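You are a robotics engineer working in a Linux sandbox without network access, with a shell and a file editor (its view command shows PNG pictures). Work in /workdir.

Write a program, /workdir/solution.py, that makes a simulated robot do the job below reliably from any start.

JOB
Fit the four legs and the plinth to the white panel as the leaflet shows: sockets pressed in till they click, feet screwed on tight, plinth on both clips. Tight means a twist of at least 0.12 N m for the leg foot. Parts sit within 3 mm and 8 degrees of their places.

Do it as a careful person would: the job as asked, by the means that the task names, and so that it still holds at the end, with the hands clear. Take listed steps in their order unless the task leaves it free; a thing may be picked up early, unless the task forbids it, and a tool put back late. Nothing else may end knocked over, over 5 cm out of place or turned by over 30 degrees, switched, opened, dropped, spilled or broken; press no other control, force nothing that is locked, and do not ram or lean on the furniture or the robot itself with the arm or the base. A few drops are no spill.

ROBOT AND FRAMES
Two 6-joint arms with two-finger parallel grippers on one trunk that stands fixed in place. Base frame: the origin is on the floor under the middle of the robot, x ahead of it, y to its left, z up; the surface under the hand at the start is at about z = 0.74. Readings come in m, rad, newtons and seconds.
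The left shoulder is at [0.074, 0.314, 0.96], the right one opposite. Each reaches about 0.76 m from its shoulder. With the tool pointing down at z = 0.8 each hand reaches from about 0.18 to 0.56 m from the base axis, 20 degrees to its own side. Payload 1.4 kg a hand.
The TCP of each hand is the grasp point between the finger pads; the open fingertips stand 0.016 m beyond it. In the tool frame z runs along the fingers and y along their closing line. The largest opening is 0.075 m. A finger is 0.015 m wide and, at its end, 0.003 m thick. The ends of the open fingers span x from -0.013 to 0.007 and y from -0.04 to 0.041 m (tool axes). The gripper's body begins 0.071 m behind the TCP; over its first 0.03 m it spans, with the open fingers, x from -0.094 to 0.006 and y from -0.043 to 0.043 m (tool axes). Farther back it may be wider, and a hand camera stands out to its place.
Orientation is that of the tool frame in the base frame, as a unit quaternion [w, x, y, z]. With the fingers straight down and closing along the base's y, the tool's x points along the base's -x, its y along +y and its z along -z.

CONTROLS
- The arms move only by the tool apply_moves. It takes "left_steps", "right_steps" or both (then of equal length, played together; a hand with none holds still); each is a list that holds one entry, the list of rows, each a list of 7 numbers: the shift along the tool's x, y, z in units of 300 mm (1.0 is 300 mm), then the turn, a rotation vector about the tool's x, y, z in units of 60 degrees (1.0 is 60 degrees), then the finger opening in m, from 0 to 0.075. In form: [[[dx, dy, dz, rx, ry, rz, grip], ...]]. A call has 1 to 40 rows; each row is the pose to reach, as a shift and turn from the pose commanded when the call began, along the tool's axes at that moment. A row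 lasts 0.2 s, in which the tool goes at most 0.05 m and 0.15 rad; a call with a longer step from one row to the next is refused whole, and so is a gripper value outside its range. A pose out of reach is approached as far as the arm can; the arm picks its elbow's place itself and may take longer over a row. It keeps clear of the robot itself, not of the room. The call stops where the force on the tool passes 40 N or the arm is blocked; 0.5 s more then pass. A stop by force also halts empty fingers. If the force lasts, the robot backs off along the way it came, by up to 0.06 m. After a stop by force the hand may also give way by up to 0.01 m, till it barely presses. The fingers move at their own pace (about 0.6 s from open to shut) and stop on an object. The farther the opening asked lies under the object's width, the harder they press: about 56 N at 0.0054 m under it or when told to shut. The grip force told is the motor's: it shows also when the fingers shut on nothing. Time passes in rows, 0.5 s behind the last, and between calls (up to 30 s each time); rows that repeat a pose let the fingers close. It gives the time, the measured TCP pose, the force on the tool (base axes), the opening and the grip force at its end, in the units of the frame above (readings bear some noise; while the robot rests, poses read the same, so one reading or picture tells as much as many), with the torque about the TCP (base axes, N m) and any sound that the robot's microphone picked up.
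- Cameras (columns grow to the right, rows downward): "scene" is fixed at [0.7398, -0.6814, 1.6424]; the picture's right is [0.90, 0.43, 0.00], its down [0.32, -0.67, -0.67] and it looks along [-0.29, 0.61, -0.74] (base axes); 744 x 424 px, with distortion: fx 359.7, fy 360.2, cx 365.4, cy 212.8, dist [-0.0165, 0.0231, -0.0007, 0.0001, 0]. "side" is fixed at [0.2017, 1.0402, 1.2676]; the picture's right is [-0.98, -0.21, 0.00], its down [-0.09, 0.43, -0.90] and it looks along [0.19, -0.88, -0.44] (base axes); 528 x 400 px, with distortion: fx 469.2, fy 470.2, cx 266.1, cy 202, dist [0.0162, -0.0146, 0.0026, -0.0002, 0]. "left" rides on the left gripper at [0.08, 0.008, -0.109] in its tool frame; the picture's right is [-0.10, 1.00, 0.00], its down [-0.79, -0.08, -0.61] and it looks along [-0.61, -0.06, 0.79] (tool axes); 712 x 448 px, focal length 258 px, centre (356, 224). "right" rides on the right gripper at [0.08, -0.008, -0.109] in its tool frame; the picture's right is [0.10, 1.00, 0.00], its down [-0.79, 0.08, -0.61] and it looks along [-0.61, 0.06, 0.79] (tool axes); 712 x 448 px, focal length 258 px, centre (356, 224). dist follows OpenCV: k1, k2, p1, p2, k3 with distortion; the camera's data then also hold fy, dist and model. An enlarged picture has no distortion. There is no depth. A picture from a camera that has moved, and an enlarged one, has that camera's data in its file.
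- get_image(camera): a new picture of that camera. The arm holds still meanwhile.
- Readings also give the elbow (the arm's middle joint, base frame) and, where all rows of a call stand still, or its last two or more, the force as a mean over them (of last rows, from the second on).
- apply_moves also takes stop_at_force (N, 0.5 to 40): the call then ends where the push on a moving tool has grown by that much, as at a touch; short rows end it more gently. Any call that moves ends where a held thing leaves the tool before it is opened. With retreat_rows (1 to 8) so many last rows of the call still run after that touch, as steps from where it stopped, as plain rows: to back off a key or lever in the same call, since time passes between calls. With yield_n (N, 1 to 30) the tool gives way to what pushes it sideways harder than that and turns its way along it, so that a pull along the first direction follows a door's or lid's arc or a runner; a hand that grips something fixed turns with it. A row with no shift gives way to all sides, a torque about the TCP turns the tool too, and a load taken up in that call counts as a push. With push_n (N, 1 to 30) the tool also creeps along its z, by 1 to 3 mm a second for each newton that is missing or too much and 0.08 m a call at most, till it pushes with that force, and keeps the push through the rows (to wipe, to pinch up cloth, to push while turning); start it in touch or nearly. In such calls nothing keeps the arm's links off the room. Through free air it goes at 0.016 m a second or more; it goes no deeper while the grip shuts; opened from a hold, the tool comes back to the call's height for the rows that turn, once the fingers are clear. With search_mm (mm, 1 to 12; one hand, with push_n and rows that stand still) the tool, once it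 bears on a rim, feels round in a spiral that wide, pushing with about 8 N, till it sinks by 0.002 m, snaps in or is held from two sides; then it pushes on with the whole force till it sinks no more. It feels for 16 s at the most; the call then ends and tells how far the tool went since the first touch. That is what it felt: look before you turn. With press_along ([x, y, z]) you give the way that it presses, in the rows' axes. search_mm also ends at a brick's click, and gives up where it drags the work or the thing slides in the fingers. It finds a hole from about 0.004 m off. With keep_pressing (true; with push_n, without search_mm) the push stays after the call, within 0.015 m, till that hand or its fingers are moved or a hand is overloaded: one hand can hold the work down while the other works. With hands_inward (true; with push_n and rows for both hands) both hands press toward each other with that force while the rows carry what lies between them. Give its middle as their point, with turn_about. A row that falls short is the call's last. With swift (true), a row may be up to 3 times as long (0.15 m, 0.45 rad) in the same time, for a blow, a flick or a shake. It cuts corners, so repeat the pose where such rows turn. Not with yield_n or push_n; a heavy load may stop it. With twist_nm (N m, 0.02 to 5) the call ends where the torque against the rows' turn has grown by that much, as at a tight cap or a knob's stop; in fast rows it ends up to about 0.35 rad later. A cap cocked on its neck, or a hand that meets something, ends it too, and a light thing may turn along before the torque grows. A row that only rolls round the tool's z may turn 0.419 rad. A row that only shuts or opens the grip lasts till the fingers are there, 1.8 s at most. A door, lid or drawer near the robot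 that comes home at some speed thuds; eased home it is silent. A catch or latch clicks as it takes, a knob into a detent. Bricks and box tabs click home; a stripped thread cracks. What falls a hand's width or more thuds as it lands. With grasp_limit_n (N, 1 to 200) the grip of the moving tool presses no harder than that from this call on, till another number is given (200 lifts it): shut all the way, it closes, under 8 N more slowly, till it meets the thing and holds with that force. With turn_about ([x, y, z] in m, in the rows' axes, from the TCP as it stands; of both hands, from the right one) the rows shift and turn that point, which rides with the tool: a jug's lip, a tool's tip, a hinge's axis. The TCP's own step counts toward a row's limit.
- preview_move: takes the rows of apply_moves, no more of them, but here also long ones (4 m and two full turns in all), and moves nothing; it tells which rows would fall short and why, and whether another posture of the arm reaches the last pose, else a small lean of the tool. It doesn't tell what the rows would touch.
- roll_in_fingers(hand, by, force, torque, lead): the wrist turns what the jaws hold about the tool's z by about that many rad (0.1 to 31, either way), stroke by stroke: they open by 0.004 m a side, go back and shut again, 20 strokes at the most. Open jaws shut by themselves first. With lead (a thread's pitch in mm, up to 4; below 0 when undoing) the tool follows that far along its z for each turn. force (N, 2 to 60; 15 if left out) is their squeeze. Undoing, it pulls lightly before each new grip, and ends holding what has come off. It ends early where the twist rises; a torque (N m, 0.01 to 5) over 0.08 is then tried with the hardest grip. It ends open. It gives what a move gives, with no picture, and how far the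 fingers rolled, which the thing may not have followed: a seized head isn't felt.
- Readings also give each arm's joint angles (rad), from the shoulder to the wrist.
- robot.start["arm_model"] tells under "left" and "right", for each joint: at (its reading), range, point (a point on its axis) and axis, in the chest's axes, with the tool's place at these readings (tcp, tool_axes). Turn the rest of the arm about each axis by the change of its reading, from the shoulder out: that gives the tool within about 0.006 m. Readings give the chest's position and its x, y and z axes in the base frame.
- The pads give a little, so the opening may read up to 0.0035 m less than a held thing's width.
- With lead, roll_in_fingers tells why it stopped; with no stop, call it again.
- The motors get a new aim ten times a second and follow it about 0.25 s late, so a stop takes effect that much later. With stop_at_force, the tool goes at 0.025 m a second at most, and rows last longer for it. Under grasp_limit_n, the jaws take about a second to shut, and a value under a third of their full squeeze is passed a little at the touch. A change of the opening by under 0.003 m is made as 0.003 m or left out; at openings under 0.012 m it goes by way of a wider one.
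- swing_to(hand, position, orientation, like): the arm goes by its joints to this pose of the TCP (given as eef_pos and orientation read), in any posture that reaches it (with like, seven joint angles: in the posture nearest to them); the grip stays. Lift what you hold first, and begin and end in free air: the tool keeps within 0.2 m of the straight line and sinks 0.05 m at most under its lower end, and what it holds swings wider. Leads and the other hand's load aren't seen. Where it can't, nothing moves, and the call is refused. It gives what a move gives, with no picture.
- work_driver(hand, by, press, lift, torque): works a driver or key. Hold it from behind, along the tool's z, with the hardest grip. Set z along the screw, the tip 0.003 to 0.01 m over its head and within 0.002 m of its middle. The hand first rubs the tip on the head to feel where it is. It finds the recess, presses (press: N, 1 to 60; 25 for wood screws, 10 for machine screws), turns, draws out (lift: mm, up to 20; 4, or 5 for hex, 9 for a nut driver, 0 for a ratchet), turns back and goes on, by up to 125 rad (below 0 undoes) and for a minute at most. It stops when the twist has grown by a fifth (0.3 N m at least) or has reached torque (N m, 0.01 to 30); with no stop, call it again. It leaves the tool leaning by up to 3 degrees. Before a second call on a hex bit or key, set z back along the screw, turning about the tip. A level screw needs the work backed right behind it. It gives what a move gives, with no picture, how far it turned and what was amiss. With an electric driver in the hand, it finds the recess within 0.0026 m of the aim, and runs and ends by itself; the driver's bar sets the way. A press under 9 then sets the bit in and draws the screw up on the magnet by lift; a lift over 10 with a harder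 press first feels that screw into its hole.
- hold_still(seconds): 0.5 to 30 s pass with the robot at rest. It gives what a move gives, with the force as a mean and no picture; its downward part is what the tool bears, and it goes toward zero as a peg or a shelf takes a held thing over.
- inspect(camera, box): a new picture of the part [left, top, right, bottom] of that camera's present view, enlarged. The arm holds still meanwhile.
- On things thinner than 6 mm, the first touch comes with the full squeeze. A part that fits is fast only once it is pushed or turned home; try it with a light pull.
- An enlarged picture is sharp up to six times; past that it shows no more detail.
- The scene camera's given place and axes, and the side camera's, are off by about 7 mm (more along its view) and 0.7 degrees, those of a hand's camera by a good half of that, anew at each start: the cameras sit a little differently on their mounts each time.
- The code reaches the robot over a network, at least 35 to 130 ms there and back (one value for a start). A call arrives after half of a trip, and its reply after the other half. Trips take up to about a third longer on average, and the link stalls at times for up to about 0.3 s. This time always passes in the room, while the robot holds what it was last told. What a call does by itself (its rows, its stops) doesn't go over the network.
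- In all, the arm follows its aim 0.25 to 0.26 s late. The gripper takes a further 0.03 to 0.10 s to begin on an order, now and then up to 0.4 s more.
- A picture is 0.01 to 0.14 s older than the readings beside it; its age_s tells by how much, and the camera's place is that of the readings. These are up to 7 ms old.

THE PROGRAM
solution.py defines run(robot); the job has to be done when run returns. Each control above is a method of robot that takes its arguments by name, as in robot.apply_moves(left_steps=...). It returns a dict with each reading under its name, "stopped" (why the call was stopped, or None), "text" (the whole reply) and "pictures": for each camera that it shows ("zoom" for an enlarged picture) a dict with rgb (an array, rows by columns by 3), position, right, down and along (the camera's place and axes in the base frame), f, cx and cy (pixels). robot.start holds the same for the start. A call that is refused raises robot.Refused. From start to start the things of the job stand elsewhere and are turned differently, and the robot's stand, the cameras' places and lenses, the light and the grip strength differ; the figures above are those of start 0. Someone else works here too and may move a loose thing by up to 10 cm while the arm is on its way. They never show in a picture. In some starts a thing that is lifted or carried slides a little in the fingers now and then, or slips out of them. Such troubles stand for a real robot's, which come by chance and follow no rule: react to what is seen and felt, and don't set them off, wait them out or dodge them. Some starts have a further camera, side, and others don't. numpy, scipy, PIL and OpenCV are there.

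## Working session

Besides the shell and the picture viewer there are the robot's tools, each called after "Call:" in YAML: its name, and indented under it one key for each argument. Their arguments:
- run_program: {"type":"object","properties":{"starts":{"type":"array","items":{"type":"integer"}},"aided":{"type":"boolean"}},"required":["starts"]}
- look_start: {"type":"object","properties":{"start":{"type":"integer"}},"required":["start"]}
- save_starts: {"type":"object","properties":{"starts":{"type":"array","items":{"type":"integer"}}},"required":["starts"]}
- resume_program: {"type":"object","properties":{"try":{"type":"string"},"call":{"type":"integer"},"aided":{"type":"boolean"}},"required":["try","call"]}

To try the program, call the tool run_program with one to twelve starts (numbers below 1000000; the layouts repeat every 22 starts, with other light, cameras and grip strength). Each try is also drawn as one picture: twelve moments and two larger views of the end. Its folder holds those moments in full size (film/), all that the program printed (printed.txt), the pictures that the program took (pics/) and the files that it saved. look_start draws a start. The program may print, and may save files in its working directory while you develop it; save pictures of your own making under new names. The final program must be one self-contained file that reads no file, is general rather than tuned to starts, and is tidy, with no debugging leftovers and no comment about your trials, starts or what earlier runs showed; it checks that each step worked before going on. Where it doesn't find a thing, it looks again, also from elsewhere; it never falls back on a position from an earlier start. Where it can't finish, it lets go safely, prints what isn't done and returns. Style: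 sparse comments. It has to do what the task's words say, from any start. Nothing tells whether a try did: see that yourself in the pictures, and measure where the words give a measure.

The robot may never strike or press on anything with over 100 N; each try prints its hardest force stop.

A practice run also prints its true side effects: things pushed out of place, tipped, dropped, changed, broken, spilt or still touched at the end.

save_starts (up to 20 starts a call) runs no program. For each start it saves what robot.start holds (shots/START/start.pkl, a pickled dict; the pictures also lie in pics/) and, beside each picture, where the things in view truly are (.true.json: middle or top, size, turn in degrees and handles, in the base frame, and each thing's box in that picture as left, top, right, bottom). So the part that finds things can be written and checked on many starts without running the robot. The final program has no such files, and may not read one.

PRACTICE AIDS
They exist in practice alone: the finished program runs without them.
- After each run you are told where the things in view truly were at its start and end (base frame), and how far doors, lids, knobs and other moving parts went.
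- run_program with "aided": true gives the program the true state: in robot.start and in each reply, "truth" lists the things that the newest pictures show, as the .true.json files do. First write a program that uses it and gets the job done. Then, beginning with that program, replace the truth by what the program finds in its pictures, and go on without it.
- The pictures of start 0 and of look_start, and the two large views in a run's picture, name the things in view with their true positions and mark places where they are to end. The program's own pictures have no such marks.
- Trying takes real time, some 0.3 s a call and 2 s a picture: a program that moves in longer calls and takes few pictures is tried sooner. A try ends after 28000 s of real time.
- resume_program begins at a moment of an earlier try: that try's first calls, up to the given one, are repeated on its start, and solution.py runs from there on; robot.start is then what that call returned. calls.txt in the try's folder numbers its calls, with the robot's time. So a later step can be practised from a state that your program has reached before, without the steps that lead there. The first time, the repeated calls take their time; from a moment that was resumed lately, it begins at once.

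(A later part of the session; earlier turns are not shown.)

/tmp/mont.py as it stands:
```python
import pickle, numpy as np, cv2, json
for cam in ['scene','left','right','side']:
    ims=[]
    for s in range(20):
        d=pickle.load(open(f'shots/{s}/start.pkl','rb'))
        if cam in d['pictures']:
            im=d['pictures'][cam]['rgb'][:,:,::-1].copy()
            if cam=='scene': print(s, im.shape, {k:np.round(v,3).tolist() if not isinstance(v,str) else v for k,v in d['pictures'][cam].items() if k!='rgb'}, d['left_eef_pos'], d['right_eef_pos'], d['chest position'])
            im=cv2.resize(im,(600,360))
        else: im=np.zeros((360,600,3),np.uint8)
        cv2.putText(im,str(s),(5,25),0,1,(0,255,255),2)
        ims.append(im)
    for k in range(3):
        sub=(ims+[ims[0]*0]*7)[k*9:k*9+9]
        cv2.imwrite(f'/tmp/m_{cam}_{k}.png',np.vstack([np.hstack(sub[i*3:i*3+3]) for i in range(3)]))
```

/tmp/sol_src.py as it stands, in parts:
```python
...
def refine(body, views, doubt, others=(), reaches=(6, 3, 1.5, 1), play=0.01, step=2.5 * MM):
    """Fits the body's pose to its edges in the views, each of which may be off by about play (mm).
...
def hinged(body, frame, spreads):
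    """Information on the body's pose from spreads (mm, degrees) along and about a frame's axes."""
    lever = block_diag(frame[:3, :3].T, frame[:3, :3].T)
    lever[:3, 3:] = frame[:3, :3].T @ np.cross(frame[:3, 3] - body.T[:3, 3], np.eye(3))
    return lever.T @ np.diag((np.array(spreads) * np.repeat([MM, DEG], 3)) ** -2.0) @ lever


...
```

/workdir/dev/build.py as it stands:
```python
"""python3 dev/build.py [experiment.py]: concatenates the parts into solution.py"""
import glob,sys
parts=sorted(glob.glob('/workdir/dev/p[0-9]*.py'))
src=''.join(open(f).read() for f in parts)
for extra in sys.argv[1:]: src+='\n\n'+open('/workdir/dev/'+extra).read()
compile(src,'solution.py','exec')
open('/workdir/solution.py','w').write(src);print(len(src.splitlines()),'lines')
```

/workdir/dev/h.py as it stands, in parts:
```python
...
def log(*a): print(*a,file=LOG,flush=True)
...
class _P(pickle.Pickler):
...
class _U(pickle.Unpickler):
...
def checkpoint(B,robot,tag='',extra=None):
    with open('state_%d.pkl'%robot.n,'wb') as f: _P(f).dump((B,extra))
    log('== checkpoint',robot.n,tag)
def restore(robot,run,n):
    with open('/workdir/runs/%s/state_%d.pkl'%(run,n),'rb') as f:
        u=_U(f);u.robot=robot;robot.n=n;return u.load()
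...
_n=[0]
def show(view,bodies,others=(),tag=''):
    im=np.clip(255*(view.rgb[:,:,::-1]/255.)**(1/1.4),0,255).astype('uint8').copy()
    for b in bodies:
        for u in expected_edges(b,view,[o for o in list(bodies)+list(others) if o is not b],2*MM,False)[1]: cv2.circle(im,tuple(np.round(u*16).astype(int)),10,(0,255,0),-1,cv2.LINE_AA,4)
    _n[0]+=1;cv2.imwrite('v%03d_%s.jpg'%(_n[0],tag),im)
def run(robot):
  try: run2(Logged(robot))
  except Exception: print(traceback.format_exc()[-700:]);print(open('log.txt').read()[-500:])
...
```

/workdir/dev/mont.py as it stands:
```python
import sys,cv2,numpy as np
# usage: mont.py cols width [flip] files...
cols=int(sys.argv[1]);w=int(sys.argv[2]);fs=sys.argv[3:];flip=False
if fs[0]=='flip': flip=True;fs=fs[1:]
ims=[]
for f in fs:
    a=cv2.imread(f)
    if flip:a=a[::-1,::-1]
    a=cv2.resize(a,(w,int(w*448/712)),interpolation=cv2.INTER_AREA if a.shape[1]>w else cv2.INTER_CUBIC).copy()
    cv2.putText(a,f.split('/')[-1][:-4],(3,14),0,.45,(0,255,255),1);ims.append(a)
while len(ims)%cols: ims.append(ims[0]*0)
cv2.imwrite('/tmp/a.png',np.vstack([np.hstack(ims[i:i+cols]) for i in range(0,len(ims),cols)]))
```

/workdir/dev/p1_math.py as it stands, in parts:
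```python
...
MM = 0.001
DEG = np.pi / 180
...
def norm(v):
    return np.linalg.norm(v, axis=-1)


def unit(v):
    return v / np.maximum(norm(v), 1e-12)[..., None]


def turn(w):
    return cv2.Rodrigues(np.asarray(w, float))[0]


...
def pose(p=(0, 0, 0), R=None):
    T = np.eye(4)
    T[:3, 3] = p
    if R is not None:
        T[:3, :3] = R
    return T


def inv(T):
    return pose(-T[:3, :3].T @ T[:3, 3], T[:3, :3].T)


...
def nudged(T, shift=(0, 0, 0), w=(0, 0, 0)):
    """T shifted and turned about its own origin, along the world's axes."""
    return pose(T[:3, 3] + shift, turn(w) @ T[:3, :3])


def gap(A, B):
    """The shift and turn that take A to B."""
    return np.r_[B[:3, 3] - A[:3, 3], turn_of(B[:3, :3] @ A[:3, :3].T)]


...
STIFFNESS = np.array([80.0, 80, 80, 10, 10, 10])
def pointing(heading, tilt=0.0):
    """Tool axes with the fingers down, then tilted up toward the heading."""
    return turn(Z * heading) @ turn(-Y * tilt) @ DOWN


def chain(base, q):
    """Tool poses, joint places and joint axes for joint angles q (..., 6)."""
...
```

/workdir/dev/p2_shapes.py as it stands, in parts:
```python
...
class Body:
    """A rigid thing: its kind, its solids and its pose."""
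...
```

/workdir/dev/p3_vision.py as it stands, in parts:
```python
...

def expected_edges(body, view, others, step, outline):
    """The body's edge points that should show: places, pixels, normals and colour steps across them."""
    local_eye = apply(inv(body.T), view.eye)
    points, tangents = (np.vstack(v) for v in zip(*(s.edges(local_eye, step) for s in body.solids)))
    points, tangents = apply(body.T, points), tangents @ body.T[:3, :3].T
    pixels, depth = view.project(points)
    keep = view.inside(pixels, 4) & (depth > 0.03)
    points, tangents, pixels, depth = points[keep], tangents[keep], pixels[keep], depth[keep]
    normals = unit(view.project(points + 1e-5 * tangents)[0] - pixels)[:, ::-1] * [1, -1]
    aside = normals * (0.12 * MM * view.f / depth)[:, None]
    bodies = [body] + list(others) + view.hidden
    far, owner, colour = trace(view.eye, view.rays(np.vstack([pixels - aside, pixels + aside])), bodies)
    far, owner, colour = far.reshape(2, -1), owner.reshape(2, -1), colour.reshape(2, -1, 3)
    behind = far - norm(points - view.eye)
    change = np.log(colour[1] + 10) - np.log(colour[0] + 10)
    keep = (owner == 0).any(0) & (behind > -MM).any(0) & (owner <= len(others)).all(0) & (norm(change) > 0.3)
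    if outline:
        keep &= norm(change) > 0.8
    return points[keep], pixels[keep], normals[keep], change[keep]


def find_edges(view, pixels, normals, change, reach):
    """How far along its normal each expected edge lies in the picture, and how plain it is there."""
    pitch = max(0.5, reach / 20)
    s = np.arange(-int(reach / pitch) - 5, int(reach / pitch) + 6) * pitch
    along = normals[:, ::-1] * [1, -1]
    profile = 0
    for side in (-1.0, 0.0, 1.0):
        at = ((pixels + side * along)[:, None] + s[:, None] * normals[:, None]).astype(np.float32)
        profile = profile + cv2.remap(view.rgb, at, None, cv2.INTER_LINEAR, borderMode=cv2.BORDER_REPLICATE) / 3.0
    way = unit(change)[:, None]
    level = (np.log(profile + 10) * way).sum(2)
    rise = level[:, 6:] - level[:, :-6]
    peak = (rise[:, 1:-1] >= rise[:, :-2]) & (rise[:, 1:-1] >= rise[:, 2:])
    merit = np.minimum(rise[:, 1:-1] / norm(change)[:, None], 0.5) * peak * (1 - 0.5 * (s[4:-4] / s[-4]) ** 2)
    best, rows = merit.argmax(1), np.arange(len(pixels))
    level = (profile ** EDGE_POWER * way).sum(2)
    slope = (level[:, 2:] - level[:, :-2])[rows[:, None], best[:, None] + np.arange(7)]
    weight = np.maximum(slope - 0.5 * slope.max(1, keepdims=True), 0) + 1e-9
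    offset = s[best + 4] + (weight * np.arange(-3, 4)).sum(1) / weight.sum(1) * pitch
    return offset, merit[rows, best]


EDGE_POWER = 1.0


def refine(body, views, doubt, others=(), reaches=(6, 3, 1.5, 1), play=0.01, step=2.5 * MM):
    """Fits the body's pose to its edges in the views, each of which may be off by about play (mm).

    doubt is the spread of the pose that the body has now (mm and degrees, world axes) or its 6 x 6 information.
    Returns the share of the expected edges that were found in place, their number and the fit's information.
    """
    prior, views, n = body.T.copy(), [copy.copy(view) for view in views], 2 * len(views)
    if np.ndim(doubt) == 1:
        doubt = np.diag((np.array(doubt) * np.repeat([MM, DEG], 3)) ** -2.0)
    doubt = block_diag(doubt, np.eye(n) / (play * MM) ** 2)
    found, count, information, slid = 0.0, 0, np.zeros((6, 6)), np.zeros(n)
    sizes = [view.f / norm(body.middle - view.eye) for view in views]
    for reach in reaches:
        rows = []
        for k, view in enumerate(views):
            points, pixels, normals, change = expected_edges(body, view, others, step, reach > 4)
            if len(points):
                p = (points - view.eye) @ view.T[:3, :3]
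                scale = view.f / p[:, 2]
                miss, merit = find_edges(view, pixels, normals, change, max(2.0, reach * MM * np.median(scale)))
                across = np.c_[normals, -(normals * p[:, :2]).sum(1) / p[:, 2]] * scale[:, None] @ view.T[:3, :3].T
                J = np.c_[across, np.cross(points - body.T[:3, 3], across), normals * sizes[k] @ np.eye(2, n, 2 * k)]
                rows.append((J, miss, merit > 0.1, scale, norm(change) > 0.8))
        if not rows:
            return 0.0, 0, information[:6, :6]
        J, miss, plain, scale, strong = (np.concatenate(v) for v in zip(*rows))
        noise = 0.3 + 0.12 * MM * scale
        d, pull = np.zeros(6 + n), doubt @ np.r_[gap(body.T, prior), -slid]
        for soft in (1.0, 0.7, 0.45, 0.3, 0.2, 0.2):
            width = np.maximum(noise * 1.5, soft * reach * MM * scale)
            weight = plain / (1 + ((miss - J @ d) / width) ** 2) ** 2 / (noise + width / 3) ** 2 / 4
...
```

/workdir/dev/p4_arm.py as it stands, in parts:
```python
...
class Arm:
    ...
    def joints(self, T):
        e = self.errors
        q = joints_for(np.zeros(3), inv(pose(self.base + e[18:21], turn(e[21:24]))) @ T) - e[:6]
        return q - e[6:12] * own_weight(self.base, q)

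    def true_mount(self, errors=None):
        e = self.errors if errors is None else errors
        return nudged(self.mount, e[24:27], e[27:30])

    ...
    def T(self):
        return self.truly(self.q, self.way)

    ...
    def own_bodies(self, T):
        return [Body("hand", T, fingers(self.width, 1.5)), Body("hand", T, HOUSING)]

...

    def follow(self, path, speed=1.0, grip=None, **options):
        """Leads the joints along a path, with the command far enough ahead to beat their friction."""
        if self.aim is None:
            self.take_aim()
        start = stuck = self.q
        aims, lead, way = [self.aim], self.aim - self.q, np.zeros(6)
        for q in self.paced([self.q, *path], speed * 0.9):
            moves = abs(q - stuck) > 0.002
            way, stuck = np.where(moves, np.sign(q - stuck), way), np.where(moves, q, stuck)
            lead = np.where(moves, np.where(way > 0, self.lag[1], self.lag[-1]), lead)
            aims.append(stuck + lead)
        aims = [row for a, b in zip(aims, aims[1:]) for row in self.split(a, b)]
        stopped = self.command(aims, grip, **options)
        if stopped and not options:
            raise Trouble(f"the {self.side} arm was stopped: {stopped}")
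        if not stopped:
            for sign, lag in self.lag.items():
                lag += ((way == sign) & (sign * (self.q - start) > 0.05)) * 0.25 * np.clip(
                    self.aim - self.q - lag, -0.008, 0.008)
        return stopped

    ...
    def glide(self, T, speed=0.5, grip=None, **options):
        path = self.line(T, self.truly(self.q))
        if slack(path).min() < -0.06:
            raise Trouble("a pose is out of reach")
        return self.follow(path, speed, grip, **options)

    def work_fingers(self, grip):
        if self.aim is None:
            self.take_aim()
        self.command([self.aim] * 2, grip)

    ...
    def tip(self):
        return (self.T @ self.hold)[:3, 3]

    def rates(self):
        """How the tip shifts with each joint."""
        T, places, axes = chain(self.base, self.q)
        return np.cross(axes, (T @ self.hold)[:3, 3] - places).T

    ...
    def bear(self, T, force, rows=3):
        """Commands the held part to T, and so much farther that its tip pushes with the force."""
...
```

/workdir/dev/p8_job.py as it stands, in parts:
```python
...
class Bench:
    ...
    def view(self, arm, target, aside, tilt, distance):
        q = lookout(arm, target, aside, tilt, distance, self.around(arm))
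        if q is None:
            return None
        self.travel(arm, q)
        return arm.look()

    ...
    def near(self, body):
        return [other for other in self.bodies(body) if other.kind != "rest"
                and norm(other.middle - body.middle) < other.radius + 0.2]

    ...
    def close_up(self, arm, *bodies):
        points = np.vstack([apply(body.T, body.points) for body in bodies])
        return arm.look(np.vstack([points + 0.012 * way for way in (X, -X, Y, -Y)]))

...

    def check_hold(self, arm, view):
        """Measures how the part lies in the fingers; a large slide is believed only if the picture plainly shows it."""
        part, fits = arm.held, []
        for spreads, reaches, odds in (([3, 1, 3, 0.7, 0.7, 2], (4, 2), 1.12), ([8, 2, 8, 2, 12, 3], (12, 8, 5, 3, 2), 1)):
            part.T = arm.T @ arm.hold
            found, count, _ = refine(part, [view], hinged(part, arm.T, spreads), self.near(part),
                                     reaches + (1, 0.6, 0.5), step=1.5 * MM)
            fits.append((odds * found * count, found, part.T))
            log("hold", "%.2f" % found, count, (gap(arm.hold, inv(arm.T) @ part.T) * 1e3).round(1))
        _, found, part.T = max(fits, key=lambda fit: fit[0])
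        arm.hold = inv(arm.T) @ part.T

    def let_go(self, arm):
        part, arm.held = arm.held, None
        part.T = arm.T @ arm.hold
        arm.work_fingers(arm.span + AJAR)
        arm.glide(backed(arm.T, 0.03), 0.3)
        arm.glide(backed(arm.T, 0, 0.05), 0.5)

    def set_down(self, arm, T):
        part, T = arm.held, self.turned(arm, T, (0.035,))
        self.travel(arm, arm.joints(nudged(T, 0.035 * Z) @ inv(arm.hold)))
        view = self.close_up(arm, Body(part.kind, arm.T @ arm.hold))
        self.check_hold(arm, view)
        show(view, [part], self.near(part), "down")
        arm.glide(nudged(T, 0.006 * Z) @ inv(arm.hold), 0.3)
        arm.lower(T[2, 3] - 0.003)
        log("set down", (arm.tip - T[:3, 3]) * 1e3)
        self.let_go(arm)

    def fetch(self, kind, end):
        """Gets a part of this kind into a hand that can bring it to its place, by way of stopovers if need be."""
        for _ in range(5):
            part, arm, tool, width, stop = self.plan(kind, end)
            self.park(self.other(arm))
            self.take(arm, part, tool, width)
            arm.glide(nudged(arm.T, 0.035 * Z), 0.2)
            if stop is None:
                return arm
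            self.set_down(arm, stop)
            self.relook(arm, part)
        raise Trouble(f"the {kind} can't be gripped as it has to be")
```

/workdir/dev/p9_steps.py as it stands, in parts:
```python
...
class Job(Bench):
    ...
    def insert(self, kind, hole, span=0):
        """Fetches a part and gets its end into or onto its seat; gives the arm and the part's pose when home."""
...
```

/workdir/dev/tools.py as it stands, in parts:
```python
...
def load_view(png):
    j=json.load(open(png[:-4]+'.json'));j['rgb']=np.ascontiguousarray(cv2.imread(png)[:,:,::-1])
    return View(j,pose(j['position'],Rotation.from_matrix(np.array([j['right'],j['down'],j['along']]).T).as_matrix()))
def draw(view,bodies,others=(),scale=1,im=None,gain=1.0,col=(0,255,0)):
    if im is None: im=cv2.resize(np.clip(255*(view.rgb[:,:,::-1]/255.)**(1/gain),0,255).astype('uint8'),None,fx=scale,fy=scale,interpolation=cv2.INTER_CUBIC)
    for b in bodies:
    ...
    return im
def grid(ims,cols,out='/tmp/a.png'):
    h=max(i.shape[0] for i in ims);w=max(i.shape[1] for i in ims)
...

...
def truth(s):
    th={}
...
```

```bash
cd /workdir/runs/026_start3; grep -v '^trim' log.txt | cut -c1-150 | head -90; ls v*.jpg; python3 ../../dev/mont.py 3 600 $(ls v*.jpg | tail -9)
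```

```text
##### tube
plan tube value 3.59 left [0.5409 0.5562 0.8025] lean 1 tilt 25 None
relook tube 0.79 157 [-2.1 -1.8  2.2  1.5 -3.2  0. ]
grasp miss [ 1.1  0.3  2.8  8.3 -4.2  4.2] width 0.0329 0.034
hold 0.71 168 [  3.   -0.9   0.    5.6   3.5 -23.4]
hold 0.84 199 [  3.   -1.    1.9  11.3  11.9 -13.4]
seat socket 0.74 143 [ 1.7 -0.8 -1.1  0.9  3.4 -0. ]
seat socket 0.78 164 [ 0.1  0.6 -0.3  0.9  0.  -0. ]
  poke [-0.9  0.9 -5.8]
  press [ 1.2  0.5 -0.2] [-5.2  1.3  1.6]
  press [ 0.6  1.1 -0.6] [ 0.  -1.1  8.5]
  press [-0.4  1.6 -1.3] [ 0.1  0.  13.8]
  press [-2.6  1.8 -2.4] [ 1.1 -0.3 20.3]
check tube 0.75 123 [ 1.2 -1.1 -1.5  4.8  7.8 -0.2]
== checkpoint 382 tube
##### clip (65, -100)
plan clip value 1.59 left [0.5382 0.408  0.7463] lean 1 tilt 0 [0.3573 0.1017 0.758 ]
relook clip 0.98 132 [-0.6 -0.2  2.3 -1.8 -0.2 -0.3]
grasp miss [ 1.2 -1.   0.1 -0.7 -0.9  0.3] width 0.0407 0.042
hold 0.68 126 [ 1.4  0.5 -1.  -5.1 -1.3 -3.8]
hold 0.68 127 [ 1.4  0.6 -1.  -7.1 -1.3 -3.2]
set down [-1.38    2.7886 -0.1606]
relook clip 0.73 102 [ 0.1 -0.1  0.3 -3.4 -8.2 -0.8]
plan clip value 2.75 right [0.3628 0.1044 0.7662] lean 0 tilt 35 None
relook clip 0.88 125 [ 0.4 -1.4 -0.   2.8 -0.7 -8.9]
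grasp miss [ 0.6  1.   0.7  0.8 -1.6  4.6] width 0.0407 0.042
hold 0.40 68 [ 2.6  0.1 -2.2 -4.5 -6.2 25.3]
hold 0.45 75 [  7.   -0.8  -8.8  19.5  -8.2 -20.5]
seat tube 0.78 139 [ 3.6 -0.1 -1.   6.6 -8.2  0. ]
seat tube 0.79 103 [-0.3 -0.2 -0.   0.9 -2.5 -0. ]
  poke [-2.3  0.7  3.4]
  drag [-2.5  0.3  3. ] [2.9 2.2 4.4]
  drag [-2.5  0.2  2.8] [0.6 0.1 6.1]
  poke [-1.5  1.9  2.5]
  drag [-2.9  1.8  2.1] [-6.4 -3.6  4.4]
  drag [-3.   1.   2.2] [-1.9 -2.2  4.3]
  poke [-2.5 -2.2  2.8]
  drag [-2.7 -1.5  2.7] [1.  1.4 3.6]
  drag [-2.6 -1.1  2.4] [-3.  -2.1  4.1]
hold 0.45 75 [ -0.3  -0.3   0.   -1.5  -1.9 -19.2]
hold 0.48 76 [ -0.   -0.2  -0.1 -11.1   7.2 -22.9]
seat tube 0.77 135 [-1.   3.6 -0.3 -7.  11.9  0.1]
seat tube 0.76 104 [-0.3 -1.1  0.3  3.5 -5.6  0. ]
  poke [-3.7 -0.   2.6]
  drag [-4.2  2.5  2.9] [-0.1 -0.1  4.8]
  drag [-4.2  2.5  2.9] [-0.7  0.4  4.5]
  poke [-1.7  0.   3. ]
  drag [-3.   1.7  2.9] [-0.8 -1.5  4.3]
  drag [-3.2  1.8  2.5] [-0.5  0.8  6.7]
  poke [-4.8 -0.3  2.8]
  drag [-5.   0.5  2.7] [0.6 0.6 4.6]
  drag [-4.7  0.9  3. ] [-7.2 -5.8  1. ]
hold 0.50 80 [ 0.3  0.2 -0.   2.   8.4 14.9]
hold 0.51 79 [ 1.8  0.  -2.1 -8.4 29.3  1.1]
seat tube 0.83 147 [ 2.3 -1.8 -0.6 -9.1 17.1 -0.1]
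seat tube 0.83 93 [ -1.   -0.8   0.4   3.2 -11.    0. ]
  poke [-3.8  2.5  3.1]
  drag [-3.2  1.5  2.5] [-3.1 -1.4  3.5]
  drag [-3.4  1.4  2.5] [-3.9 -2.   3.9]
  poke [-2.  -3.4  3.3]
  drag [-2.2  0.1  2.2] [-7.2 -2.5  2.6]
  drag [-2.4  2.   2.4] [-1.8 -1.2  4.5]
  poke [-3.7  3.1  3.1]
  drag [-3.4  3.   3.2] [-3.5 -1.6  3. ]
  drag [-3.3  2.8  2.5] [-7.  -4.6  5.8]
  poke [ 0.2 -2.4  2.9]
  drag [-0.4 -1.3  2.2] [-3.2 -2.3  3.9]
  drag [-0.5 -0.6  2. ] [-3.  -2.1  3.8]
  poke [-4.9  2.6  2.8]
  drag [-6.2  3.5  2.2] [-6.9 -4.6  4.2]
  drag [-6.6  2.5  3.1] [1.4 1.  5. ]
  poke [-6.6 -2.2  3.1]
  drag [-7.2 -2.5  2.7] [-6.  -4.1  2.7]
  drag [-8.7 -0.8  2. ] [-6.8 -3.8  3.9]
v001_relook.jpg
v002_seat.jpg
v003_seat.jpg
v004_check.jpg
v005_relook.jpg
v006_down.jpg
v007_relook.jpg
v008_relook.jpg
v009_seat.jpg
v010_seat.jpg
v011_seat.jpg
v012_seat.jpg
v013_seat.jpg
v014_seat.jpg
```

View /tmp/a.png

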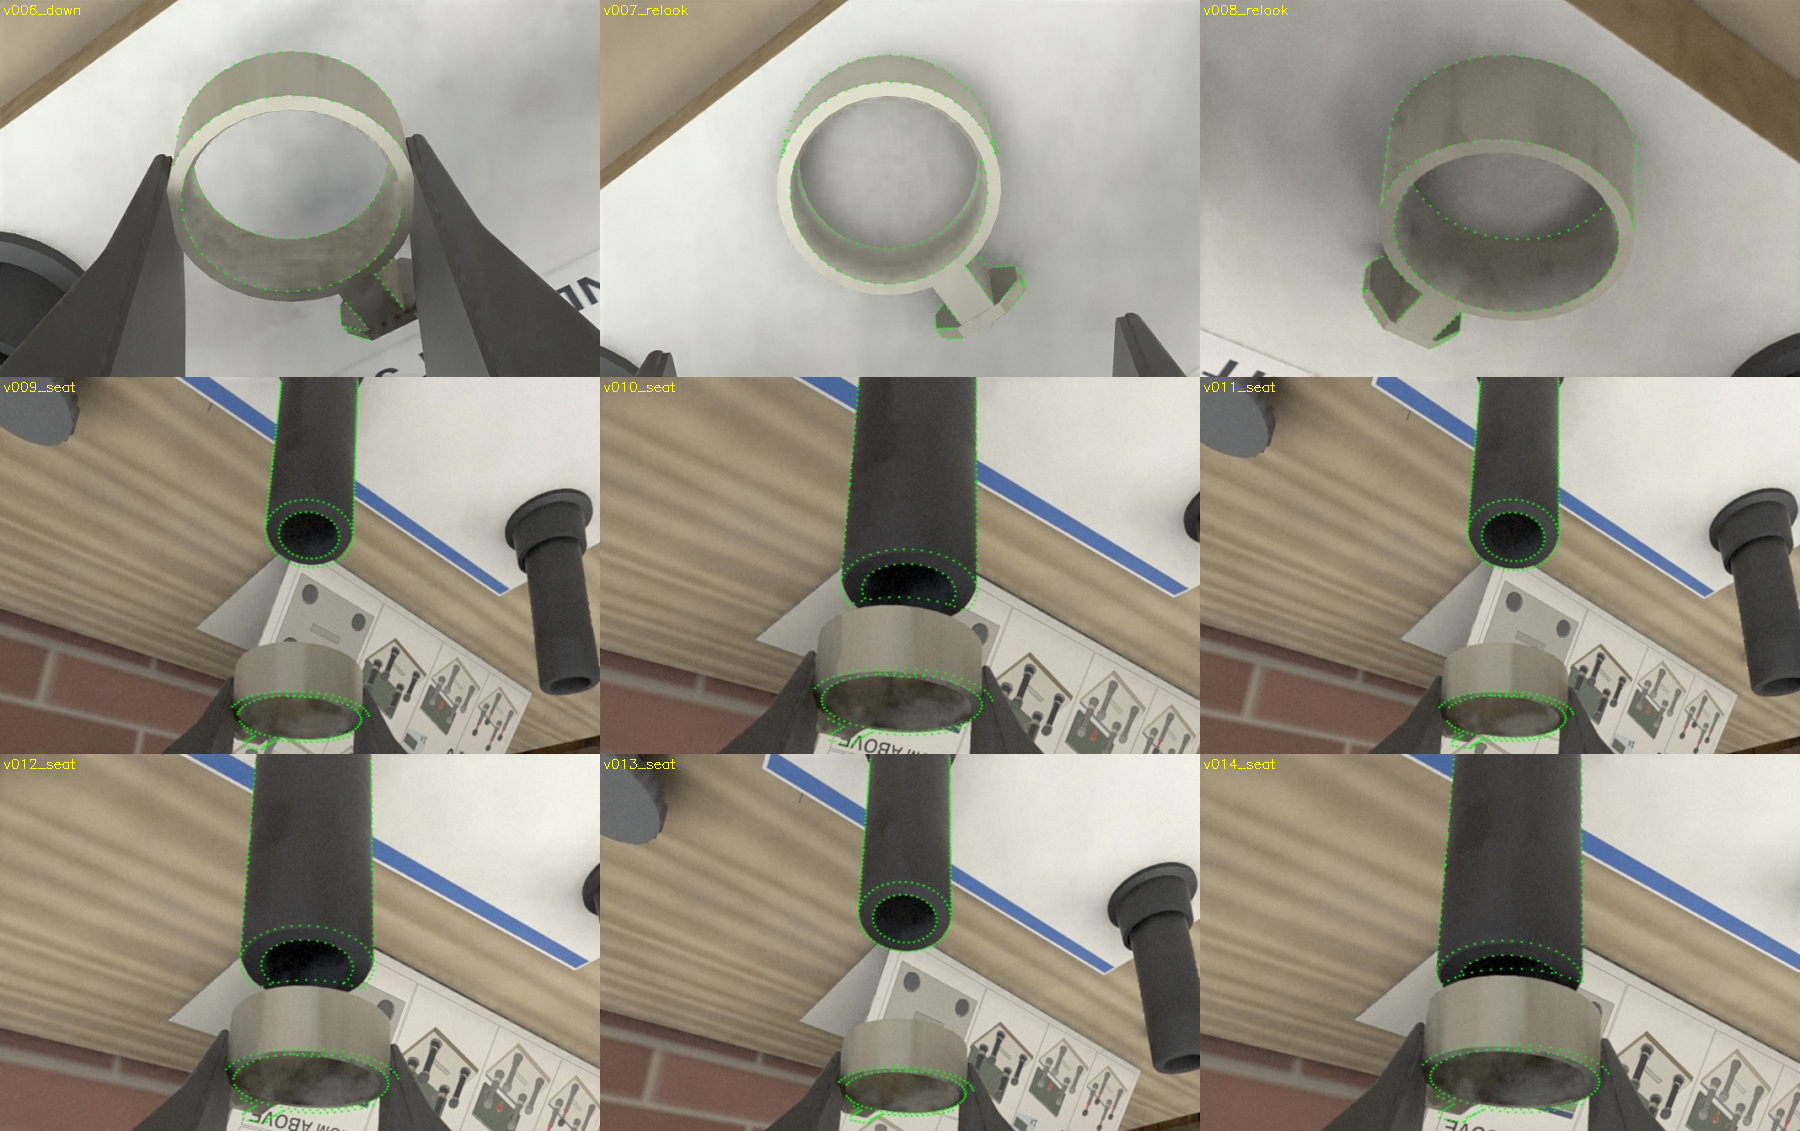

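```bash
cd /workdir/dev; python3 - <<'E'
s=open('p3_vision.py').read()
s=s.replace('''def expected_edges(body, view, others, step, outline):
    """The body's edge points that should show: places, pixels, normals and colour steps across them."""''','''def expected_edges(body, view, others, step, outline, vague=False):
    """The body's edge points that should show: places, pixels, normals and colour steps across them.

    With vague, a faint outline has a step of zero, which stands for any step.
    """''')
s=s.replace('''    keep = (owner == 0).any(0) & (behind > -MM).any(0) & (owner <= len(others)).all(0) & (norm(change) > 0.3)
    if outline:
        keep &= norm(change) > 0.8
''','''    faint = vague & (norm(change) < 0.8) & (behind.max(0) > 0.008)
    change[faint] = 0
    keep = (owner == 0).any(0) & (behind > -MM).any(0) & (owner <= len(others)).all(0)
    keep &= faint | (norm(change) > (0.8 if outline else 0.3))
''')
a=s.index('    way = unit(change)[:, None]'); b=s.index('    slope = (level')
s=s[:a]+'''    level, faint = np.log(profile + 10), ~change.any(1, keepdims=True)
    steps = level[:, 6:] - level[:, :-6]
    rise = np.where(faint, norm(steps), (steps * unit(change)[:, None]).sum(2)) / np.where(faint, 0.7, norm(change)[:, None])
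    peak = (rise[:, 1:-1] >= rise[:, :-2]) & (rise[:, 1:-1] >= rise[:, 2:])
    merit = np.minimum(rise[:, 1:-1], 0.5) * peak * (1 - 0.5 * (s[4:-4] / s[-4]) ** 2)
    best, rows = merit.argmax(1), np.arange(len(pixels))
    level = (profile * unit(np.where(faint, steps[rows, best + 1], change))[:, None]).sum(2)
'''+s[b:]
s=s.replace('''EDGE_POWER = 1.0


''','')
s=s.replace("play=0.01, step=2.5 * MM):","play=0.01, step=2.5 * MM, vague=False):")
s=s.replace("expected_edges(body, view, others, step, reach > 4)","expected_edges(body, view, others, step, reach > 4, vague)")
s=s.replace("rows.append((J, miss, merit > 0.1, scale, norm(change) > 0.8))","rows.append((J, miss, merit > 0.1, scale, (norm(change) > 0.8) | ~change.any(1)))")
open('p3_vision.py','w').write(s)
s=open('h.py').read()
s=s.replace("def show(view,bodies,others=(),tag=''):\n","def show(view,bodies,others=(),tag='',extra=None):\n")
s=s.replace("cv2.imwrite('v%03d_%s.jpg'%(_n[0],tag),im)","""cv2.imwrite('v%03d_%s.jpg'%(_n[0],tag),im)
    v=copy.copy(view);v.rgb=cv2.imencode('.png',view.rgb)[1]
    with open('v%03d_%s.pkl'%(_n[0],tag),'wb') as f: _P(f).dump((v,[(b.kind,b.T) for b in bodies],[(b.kind,b.T) for b in others],extra))""")
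s=s.replace("2*MM,False)[1]","2*MM,False,b.kind=='clip')[1]")
s+='''def load_view(path):
    with open(path,'rb') as f: v,b,o,extra=_U(f).load()
    v.rgb=cv2.imdecode(v.rgb,1);return v,[Body(*x) for x in b],[Body(*x) for x in o],extra
'''
open('h.py','w').write(s)
E
cat tools.py | head -40; ls ../runs/026_start3/pics | head -40; cat ../runs/026_start3/pics/$(ls ../runs/026_start3/pics | grep json | tail -1)
```

```text
import glob,json,pickle,sys,time
import numpy as np,cv2
src=''.join(open(f).read() for f in sorted(glob.glob('/workdir/dev/p[0-9]*.py')))
exec(compile(src,'sol','exec'))
open('/tmp/sol_src.py','w').write(src)
np.set_printoptions(precision=4,suppress=True,linewidth=170)
def load_view(png):
    j=json.load(open(png[:-4]+'.json'));j['rgb']=np.ascontiguousarray(cv2.imread(png)[:,:,::-1])
    return View(j,pose(j['position'],Rotation.from_matrix(np.array([j['right'],j['down'],j['along']]).T).as_matrix()))
def draw(view,bodies,others=(),scale=1,im=None,gain=1.0,col=(0,255,0)):
    if im is None: im=cv2.resize(np.clip(255*(view.rgb[:,:,::-1]/255.)**(1/gain),0,255).astype('uint8'),None,fx=scale,fy=scale,interpolation=cv2.INTER_CUBIC)
    for b in bodies:
        _,px,_,_=expected_edges(b,view,[o for o in list(bodies)+list(others) if o is not b],1.5*MM,False)
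        for u in px: cv2.circle(im,tuple(np.round(((u+.5)*scale-.5)*16).astype(int)),10,col,-1,cv2.LINE_AA,4)
    return im
def grid(ims,cols,out='/tmp/a.png'):
    h=max(i.shape[0] for i in ims);w=max(i.shape[1] for i in ims)
    ims=[cv2.copyMakeBorder(i,0,h-i.shape[0],0,w-i.shape[1],0) for i in ims]
    while len(ims)%cols: ims.append(ims[0]*0)
    cv2.imwrite(out,np.vstack([np.hstack(ims[i:i+cols]) for i in range(0,len(ims),cols)]))

import os
def load_survey(s,run='017'):
    d=pickle.load(open(f'/workdir/runs/{run}_start{s}/survey.pkl','rb'));V={}
    for side in('left','right'):
        V[side]=[View(v,v['T'],[Body('hand',v['tool'],fingers(.075,1.5)),Body('hand',v['tool'],HOUSING)]) for v in d[side]['views']]
    return d,V
def truth(s):
    th={}
    for f in glob.glob(f'/workdir/shots/{s%22}/pics/*.true.json'):
        for t in json.load(open(f))['things']: th[(t['name'],tuple(t['centre']))]=t
    return list(th.values())
def unpack(p): return View(p,p['T'],[Body('hand',p['hidden'][0],fingers(p['width'],1.5)),Body('hand',p['hidden'][0],HOUSING)])
399_zoom.json
399_zoom.png
401_zoom.json
401_zoom.png
407_zoom.json
407_zoom.png
409_zoom.json
409_zoom.png
427_zoom.json
427_zoom.png
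429_zoom.json
429_zoom.png
436_zoom.json
436_zoom.png
442_zoom.json
442_zoom.png
445_zoom.json
445_zoom.png
452_zoom.json
452_zoom.png
454_zoom.json
454_zoom.png
487_zoom.json
487_zoom.png
489_zoom.json
489_zoom.png
525_zoom.json
525_zoom.png
527_zoom.json
527_zoom.png
{"position": [0.4238, -0.066, 0.9586], "right": [-0.5692, 0.8198, -0.0632], "down": [0.22, 0.226, 0.949], "along": [0.7922, 0.5262, -0.309], "f": 704.8, "cx": 394.2, "cy": 431.6, "age_s": 0.034}
```

```bash
cd /workdir/dev; cat > x22.py <<'E'
exec(open('tools.py').read())
import io
class U(pickle.Unpickler):
    def persistent_load(s,i): return None if i[0]=='robot' else globals()[i[1]]
B,_=U(open('/workdir/runs/026_start3/state_382.pkl','rb')).load()
arm=B.arms[1];arm.width=0.0407
tool=pose(np.array([0,0,13])*MM,pointing(30*DEG,35*DEG))@pose(np.array([2,0,-9])*MM)
ims=[]
for n in (452,454,487,489,525,527):
    v=load_view(f'/workdir/runs/026_start3/pics/{n}_zoom.png');T=v.T@inv(arm.true_mount());v.hidden=arm.own_bodies(T)
    for vague in (False,True):
      for spreads,reaches in (([3,1,3,.7,.7,2],(4,2)),([8,2,8,2,12,3],(12,8,5,3,2))):
        p=Body('clip',T@inv(tool))
        f,c,_=refine(p,[v],hinged(p,T,spreads),[],reaches+(1,.6,.5),step=1.5*MM,vague=vague)
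        print(n,vague,'%.2f'%f,c,(gap(inv(tool),inv(T)@p.T)*1e3).round(1))
        if vague and spreads[0]==3: ims.append(draw(v,[p],gain=1.4))
grid(ims,3)
E
python3 x22.py
```

```text
452 False 0.39 67 [ 2.6  0.1 -2.3 -4.4 -5.8 26.6]
452 False 0.42 75 [  6.8  -0.8  -8.5  19.1  -7.8 -20.6]
452 True 0.50 99 [  2.3  -1.   -2.1   0.5 -11.5   6.4]
452 True 0.51 103 [  2.2  -1.1  -2.  -13.3 -18.1 -17.3]
454 False 0.42 67 [ 2.7 -0.4 -2.5 -1.2 -7.1 28.8]
454 False 0.42 74 [  5.3  -0.2  -6.   11.3 -20.8  -9.5]
454 True 0.52 103 [  2.4  -0.9  -2.2  -1.6 -11.6   3.5]
454 True 0.53 108 [  2.3  -1.1  -2.1 -11.2 -19.2 -16.3]
487 False 0.38 61 [  1.5   0.5  -1.   -1.6  -3.  -28.5]
487 False 0.45 74 [  3.    0.5  -2.6  -3.8 -20.8 -30.2]
487 True 0.54 105 [ 2.4 -0.9 -2.2  3.9 -1.5 27.5]
487 True 0.49 97 [ 2.4 -1.  -2.2 -3.6 -5.3  3.5]
489 False 0.43 68 [ 2.2 -0.4 -1.9 -2.1 -4.2 19.8]
489 False 0.41 72 [  4.8   0.   -5.1   7.1 -21.   -3.6]
489 True 0.54 106 [ 2.4 -0.9 -2.1 -0.1 -6.1  8. ]
489 True 0.58 116 [  2.3  -1.   -2.2 -10.9  -8.8 -14.1]
525 False 0.39 63 [ 1.5  0.2 -0.9 -1.  -0.3 -2.5]
525 False 0.53 78 [  7.   -0.7  -8.6  12.6   8.1 -25.5]
525 True 0.54 106 [  2.1  -1.1  -1.9  -6.7  -4.2 -19.2]
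525 True 0.52 101 [  3.2  -0.5  -3.4 -20.4   5.4 -20.4]
527 False 0.46 71 [ 1.9 -0.3 -1.5 -0.2 -1.5 31.8]
527 False 0.46 78 [  4.2  -0.   -4.5  -2.2 -20.  -23. ]
527 True 0.57 110 [ 2.4 -0.8 -2.1  3.2 -0.3 23.5]
527 True 0.54 104 [ 2.7 -0.7 -2.8  8.   2.1 36.3]
```

```bash
cd /workdir/dev; python3 - <<'E'
s=open('p8_job.py').read()
a=s.index('    def check_hold'); b=s.index('    def let_go')
s=s[:a]+'''    def check_hold(self, arm, view):
        """Measures how the part lies in the fingers; a large slide is believed only if the picture plainly shows it."""
        part, fits = arm.held, [(35, arm.T @ arm.hold)]
        for spreads, reaches, odds in (([2, 1, 2, 0.7, 0.7, 2], (4, 2), 1.25), ([8, 2, 8, 2, 12, 3], (12, 8, 5, 3, 2), 1)):
            part.T = arm.T @ arm.hold
            found, count, _ = refine(part, [view], hinged(part, arm.T, spreads), self.near(part),
                                     reaches + (1, 0.6, 0.5), step=1.5 * MM, vague=True)
            fits.append((odds * found * count, part.T))
            log("hold", "%.2f" % found, count, (gap(arm.hold, inv(arm.T) @ part.T) * 1e3).round(1))
        part.T = max(fits, key=lambda fit: fit[0])[1]
        arm.hold = inv(arm.T) @ part.T
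        show(view, [part], self.near(part), "hold", (arm.T, fits[0][1]))

'''+s[b:]
s=s.replace('''        show(view, [part], self.near(part), "down")
''','')
s=s.replace('''            arm.glide(nudged(arm.T, 0.035 * Z), 0.2)
''','''            arm.glide(nudged(arm.T, 0.035 * Z), 0.2)
            self.check_hold(arm, self.close_up(arm, Body(kind, arm.T @ arm.hold)))
''')
open('p8_job.py','w').write(s)
s=open('p4_arm.py').read()
s=s.replace('''    def follow(self, path, speed=1.0, grip=None, **options):
        """Leads the joints along a path, with the command far enough ahead to beat their friction."""''','''    def follow(self, path, speed=1.0, grip=None, push=None, **options):
        """Leads the joints along a path, with the command far enough ahead to beat their friction."""''')
s=s.replace('''            aims.append(stuck + lead)
''','''            aims.append(stuck + lead + (0 if push is None else self.rates(q).T @ push / STIFFNESS))
''')
s=s.replace('''    def rates(self):
        """How the tip shifts with each joint."""
        T, places, axes = chain(self.base, self.q)''','''    def rates(self, q=None):
        """How the tip shifts with each joint."""
        T, places, axes = chain(self.base, self.q if q is None else q)''')
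s=s.replace('''        if not stopped:
            for sign, lag''','''        if not stopped and push is None:
            for sign, lag''')
open('p4_arm.py','w').write(s)
E
cat > e8.py <<'E'
def truths(robot,at,tag=''):
    robot.get_image(camera='scene');out=[]
    for t in robot.truth:
        c=t.get('centre') or t.get('middle')
        if c is not None and np.hypot(c[0]-at[0],c[1]-at[1])<0.03: out.append('%s %s %s'%(t['name'],c,{k:v for k,v in t.items() if k not in('name','centre','middle','size','box','boxes')}))
    log('   T',tag,' | '.join(sorted(out)))
def run2(robot):
    B,_=restore(robot,'025_start3',355)
    arm,home=B.insert('foot',(-95,-100),5)
    checkpoint(B,robot,'foot entered',home)
    at=home[:3,3];log(robot.truth[:2] if robot.truth else None)
    truths(robot,at,'entered')
    for k in range(4):
        arm.bear(pose([*at[:2],max(arm.tip[2]-0.008,at[2])],home[:3,:3]),-3*Z);log('down',(arm.tip-at)*1e3,arm.force)
    truths(robot,at,'rest')
    checkpoint(B,robot,'foot rests',home)
    def about(a,z): return pose([*at[:2],z],turn(Z*a*DEG)@home[:3,:3])@inv(arm.hold)
    now=0
    for k in range(6):
        z=arm.tip[2]
        arm.follow(arm.joints(np.array([about(a,z) for a in np.linspace(now,-45,10)[1:]])),0.8,push=-3*Z)
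        log('turned',(arm.tip-at)*1e3,arm.force,arm.reply[arm.side+'_torque'],arm.width);truths(robot,at,'turned')
        z=arm.tip[2]
        arm.bear(arm.T@arm.hold,0*Z);arm.work_fingers(0.063)
        arm.follow(arm.joints(np.array([about(a,z) for a in np.linspace(-45,45,10)[1:]])),1.0)
        log('back',(arm.tip-at)*1e3);arm.work_fingers(0.0);now=45
        truths(robot,at,'regrip')
    checkpoint(B,robot,'after strokes',home)
E
cd ..; python3 dev/build.py h.py e8.py
```

```text
1639 lines
```

Call:
resume_program:
  try: "025_start3"
  call: 355
  aided: true

```text
start 3: the program ran to its end; ended at 586 s after 76 calls; force stops 0; side effects: lg foot0 is still touched; picture: runs/027_start3/film.png
truly, at the start (base frame, m): leg tube middle [0.367, 0.498, 0.803], turned 76.0 degrees; leg tube middle [0.538, 0.553, 0.803], turned -91.0 degrees; leg tube middle [0.558, 0.332, 0.803], turned 159.0 degrees; leg tube middle [0.435, 0.505, 0.803], turned -42.0 degrees; plinth clip middle [0.622, 0.422, 0.748], turned 1.0 degrees; plinth clip middle [0.537, 0.405, 0.748], turned -128.0 degrees; plinth board middle [0.495, -0.309, 0.82], turned 175.0 degrees; leg socket middle [0.293, 0.571, 0.76], turned 16.0 degrees; leg socket middle [0.299, 0.324, 0.761], turned 38.0 degrees; leg socket middle [0.444, 0.414, 0.767], turned -90.0 degrees; leg socket middle [0.3, 0.408, 0.761], turned 172.0 degrees; leg foot middle [0.338, -0.126, 0.762], turned -115.0 degrees; leg foot middle [0.547, -0.414, 0.762], turned -106.0 degrees; leg foot middle [0.337, -0.213, 0.762], turned -71.0 degrees; leg foot middle [0.636, -0.115, 0.762], turned -154.0 degrees; end unit floor middle [0.46, 0.1, 0.749], turned -90.0 degrees
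truly, at the end (base frame, m): leg tube middle [0.525, 0.2, 0.825], turned 37.0 degrees; leg tube middle [0.538, 0.553, 0.803], turned -91.0 degrees; leg tube middle [0.364, 0.0, 0.825], turned -161.0 degrees; leg tube middle [0.525, 0.0, 0.825], turned -103.0 degrees; plinth clip middle [0.622, 0.422, 0.748], turned 1.0 degrees; plinth clip middle [0.537, 0.405, 0.748], turned -128.0 degrees; plinth board middle [0.495, -0.309, 0.82], turned 175.0 degrees; leg socket middle [0.525, -0.001, 0.767], turned -65.0 degrees; leg socket middle [0.365, 0.0, 0.768], turned -56.0 degrees; leg socket middle [0.525, 0.199, 0.767], turned -119.0 degrees; leg socket middle [0.365, 0.2, 0.768], turned 151.0 degrees; leg foot middle [0.364, 0.0, 0.898], turned 108.0 degrees; leg foot middle [0.547, -0.414, 0.762], turned -106.0 degrees; leg foot middle [0.337, -0.213, 0.762], turned -71.0 degrees; leg foot middle [0.636, -0.115, 0.762], turned -154.0 degrees; end unit floor middle [0.46, 0.1, 0.749], turned -90.0 degrees
```

```bash
cd /workdir/runs/027_start3; grep -v '^trim' log.txt | cut -c1-420 | sed 's/leg //g; s/turn_degrees//g' | head -70
```

```text
plan foot value 3.06 left [ 0.3385 -0.124   0.7624] lean 2 tilt 30 None
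relook foot 0.46 66 [ 1.7 -0.3  0.2 17.7 -9.9 -0.6]
grasp miss [ 0.7  0.5  1.5  0.8 -0.5  5.2] width 0.0511 0.051000000000000004
hold 0.49 69 [  3.   -0.4  -0.6   2.1 -12.6 -10.3]
hold 0.59 84 [ -0.9  -0.4   4.   13.5 -59.7 -15.5]
hold 0.63 91 [ 0.  -0.   0.1  0.3 -0.4 -1.3]
hold 0.63 91 [-0.   0.   0.1  0.2 -0.5 -0.3]
seat tube 0.68 137 [ 1.9  0.2 -0.6 -2.1 -2.1  0. ]
  poke [ 0.3  0.2 -6.2]
== checkpoint 372 foot entered
[{'name': 'tube', 'centre': [0.525, 0.2, 0.825], 'size': [0.034, 0.034, 0.126], 'yaw': 37.0, 'tilt': 0, 'foot_top_z': [0.762, 0.888]}, {'name': 'tube', 'centre': [0.538, 0.553, 0.803], 'size': [0.034, 0.034, 0.126], 'yaw': -91.0, 'tilt': 0, 'foot_top_z': [0.74, 0.866]}]
   T entered foot [0.363, 0.002, 0.906] {'yaw': -115.0, 'tilt': 3, 'foot_top_z': [0.883, 0.93]} | socket [0.365, 0.0, 0.768] {'yaw': -63.0, 'tilt': 1, 'foot_top_z': [0.747, 0.789]} | tube [0.364, 0.001, 0.826] {'yaw': 119.0, 'tilt': 1, 'foot_top_z': [0.762, 0.889]}
down [-1.7764  2.5759 10.5492] [ 3.4 -3.   4. ]
down [-1.7218  2.4794  8.8599] [ 1.3 -1.2 10.6]
down [-1.1751  1.9135  8.7706] [ 1.7 -1.3 10.8]
down [-0.95    0.959   8.9773] [ 1.6 -0.5 11.5]
   T rest foot [0.363, 0.004, 0.898] {'yaw': -116.0, 'tilt': 2, 'foot_top_z': [0.875, 0.922]} | socket [0.365, 0.0, 0.768] {'yaw': -56.0, 'tilt': 1, 'foot_top_z': [0.747, 0.789]} | tube [0.364, 0.001, 0.825] {'yaw': -98.0, 'tilt': 2, 'foot_top_z': [0.761, 0.889]}
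== checkpoint 378 foot rests
turned [2.2604 0.3986 9.4385] [-7.3  4.7  1.8] [0.05, -0.08, 0.13] 0.0511
   T turned foot [0.366, 0.003, 0.898] {'yaw': -161.0, 'tilt': 1, 'foot_top_z': [0.875, 0.921]} | socket [0.365, 0.0, 0.768] {'yaw': -56.0, 'tilt': 1, 'foot_top_z': [0.747, 0.789]} | tube [0.365, 0.001, 0.825] {'yaw': -108.0, 'tilt': 1, 'foot_top_z': [0.762, 0.889]}
back [2.0799 0.5022 8.3049]
   T regrip foot [0.364, 0.0, 0.898] {'yaw': -161.0, 'tilt': 0, 'foot_top_z': [0.876, 0.921]} | socket [0.365, 0.0, 0.768] {'yaw': -56.0, 'tilt': 1, 'foot_top_z': [0.747, 0.789]} | tube [0.365, 0.0, 0.826] {'yaw': -108.0, 'tilt': 0, 'foot_top_z': [0.763, 0.889]}
turned [ 0.7504 -1.8424  7.8369] [-4.1  2.8  1.6] [-0.02, -0.04, 0.08] 0.0511
   T turned foot [0.365, 0.001, 0.898] {'yaw': 108.0, 'tilt': 0, 'foot_top_z': [0.876, 0.92]} | socket [0.365, 0.0, 0.768] {'yaw': -56.0, 'tilt': 1, 'foot_top_z': [0.747, 0.789]} | tube [0.365, 0.0, 0.825] {'yaw': 167.0, 'tilt': 1, 'foot_top_z': [0.762, 0.889]}
back [1.3831 1.2406 6.603 ]
   T regrip foot [0.364, 0.001, 0.898] {'yaw': 108.0, 'tilt': 1, 'foot_top_z': [0.876, 0.92]} | socket [0.365, 0.0, 0.768] {'yaw': -56.0, 'tilt': 1, 'foot_top_z': [0.747, 0.789]} | tube [0.364, 0.001, 0.825] {'yaw': 167.0, 'tilt': 1, 'foot_top_z': [0.762, 0.889]}
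turned [ 1.2082 -1.4475  6.0299] [-4.7  2.7  0.8] [-0.03, -0.11, 0.09] 0.0511
   T turned foot [0.365, 0.001, 0.898] {'yaw': 18.0, 'tilt': 0, 'foot_top_z': [0.876, 0.92]} | socket [0.365, 0.0, 0.768] {'yaw': -56.0, 'tilt': 1, 'foot_top_z': [0.747, 0.789]} | tube [0.365, 0.001, 0.825] {'yaw': 91.0, 'tilt': 0, 'foot_top_z': [0.762, 0.888]}
back [0.6647 0.5266 5.5245]
   T regrip foot [0.365, 0.0, 0.898] {'yaw': 18.0, 'tilt': 0, 'foot_top_z': [0.876, 0.92]} | socket [0.365, 0.0, 0.768] {'yaw': -56.0, 'tilt': 0, 'foot_top_z': [0.747, 0.789]} | tube [0.365, 0.0, 0.825] {'yaw': 91.0, 'tilt': 0, 'foot_top_z': [0.762, 0.889]}
turned [ 0.603  -1.1159  4.7324] [-2.8  1.4  2.1] [-0.03, -0.07, 0.11] 0.0511
   T turned foot [0.365, 0.0, 0.898] {'yaw': -72.0, 'tilt': 0, 'foot_top_z': [0.876, 0.92]} | socket [0.365, 0.0, 0.768] {'yaw': -56.0, 'tilt': 0, 'foot_top_z': [0.747, 0.789]} | tube [0.365, 0.0, 0.825] {'yaw': 6.0, 'tilt': 0, 'foot_top_z': [0.762, 0.888]}
back [ 1.8384 -0.1318  4.0291]
   T regrip foot [0.365, 0.0, 0.898] {'yaw': -72.0, 'tilt': 0, 'foot_top_z': [0.876, 0.92]} | socket [0.365, 0.0, 0.768] {'yaw': -56.0, 'tilt': 0, 'foot_top_z': [0.747, 0.789]} | tube [0.365, 0.0, 0.825] {'yaw': 6.0, 'tilt': 0, 'foot_top_z': [0.762, 0.889]}
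turned [ 0.3348 -0.9609  2.8333] [-4.9  2.5  1.5] [0.01, -0.05, 0.09] 0.0511
   T turned foot [0.365, 0.0, 0.898] {'yaw': -162.0, 'tilt': 0, 'foot_top_z': [0.876, 0.92]} | socket [0.365, 0.0, 0.768] {'yaw': -56.0, 'tilt': 0, 'foot_top_z': [0.747, 0.789]} | tube [0.365, 0.0, 0.825] {'yaw': -76.0, 'tilt': 0, 'foot_top_z': [0.762, 0.888]}
back [ 2.048  -0.0723  2.4213]
   T regrip foot [0.365, 0.0, 0.898] {'yaw': -162.0, 'tilt': 0, 'foot_top_z': [0.876, 0.92]} | socket [0.365, 0.0, 0.768] {'yaw': -56.0, 'tilt': 0, 'foot_top_z': [0.747, 0.789]} | tube [0.365, 0.0, 0.825] {'yaw': -77.0, 'tilt': 0, 'foot_top_z': [0.762, 0.889]}
turned [ 0.2939 -1.3742  1.4282] [-4.1  2.   1.4] [0.03, -0.07, 0.06] 0.0507
   T turned foot [0.364, 0.0, 0.898] {'yaw': 108.0, 'tilt': 0, 'foot_top_z': [0.876, 0.92]} | socket [0.365, 0.0, 0.768] {'yaw': -56.0, 'tilt': 0, 'foot_top_z': [0.747, 0.789]} | tube [0.364, 0.0, 0.825] {'yaw': -161.0, 'tilt': 0, 'foot_top_z': [0.762, 0.888]}
back [ 1.5708 -0.3774  0.9216]
   T regrip foot [0.364, 0.0, 0.898] {'yaw': 108.0, 'tilt': 0, 'foot_top_z': [0.876, 0.92]} | socket [0.365, 0.0, 0.768] {'yaw': -56.0, 'tilt': 0, 'foot_top_z': [0.747, 0.789]} | tube [0.364, 0.0, 0.825] {'yaw': -161.0, 'tilt': 0, 'foot_top_z': [0.762, 0.888]}
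== checkpoint 431 after strokes
```

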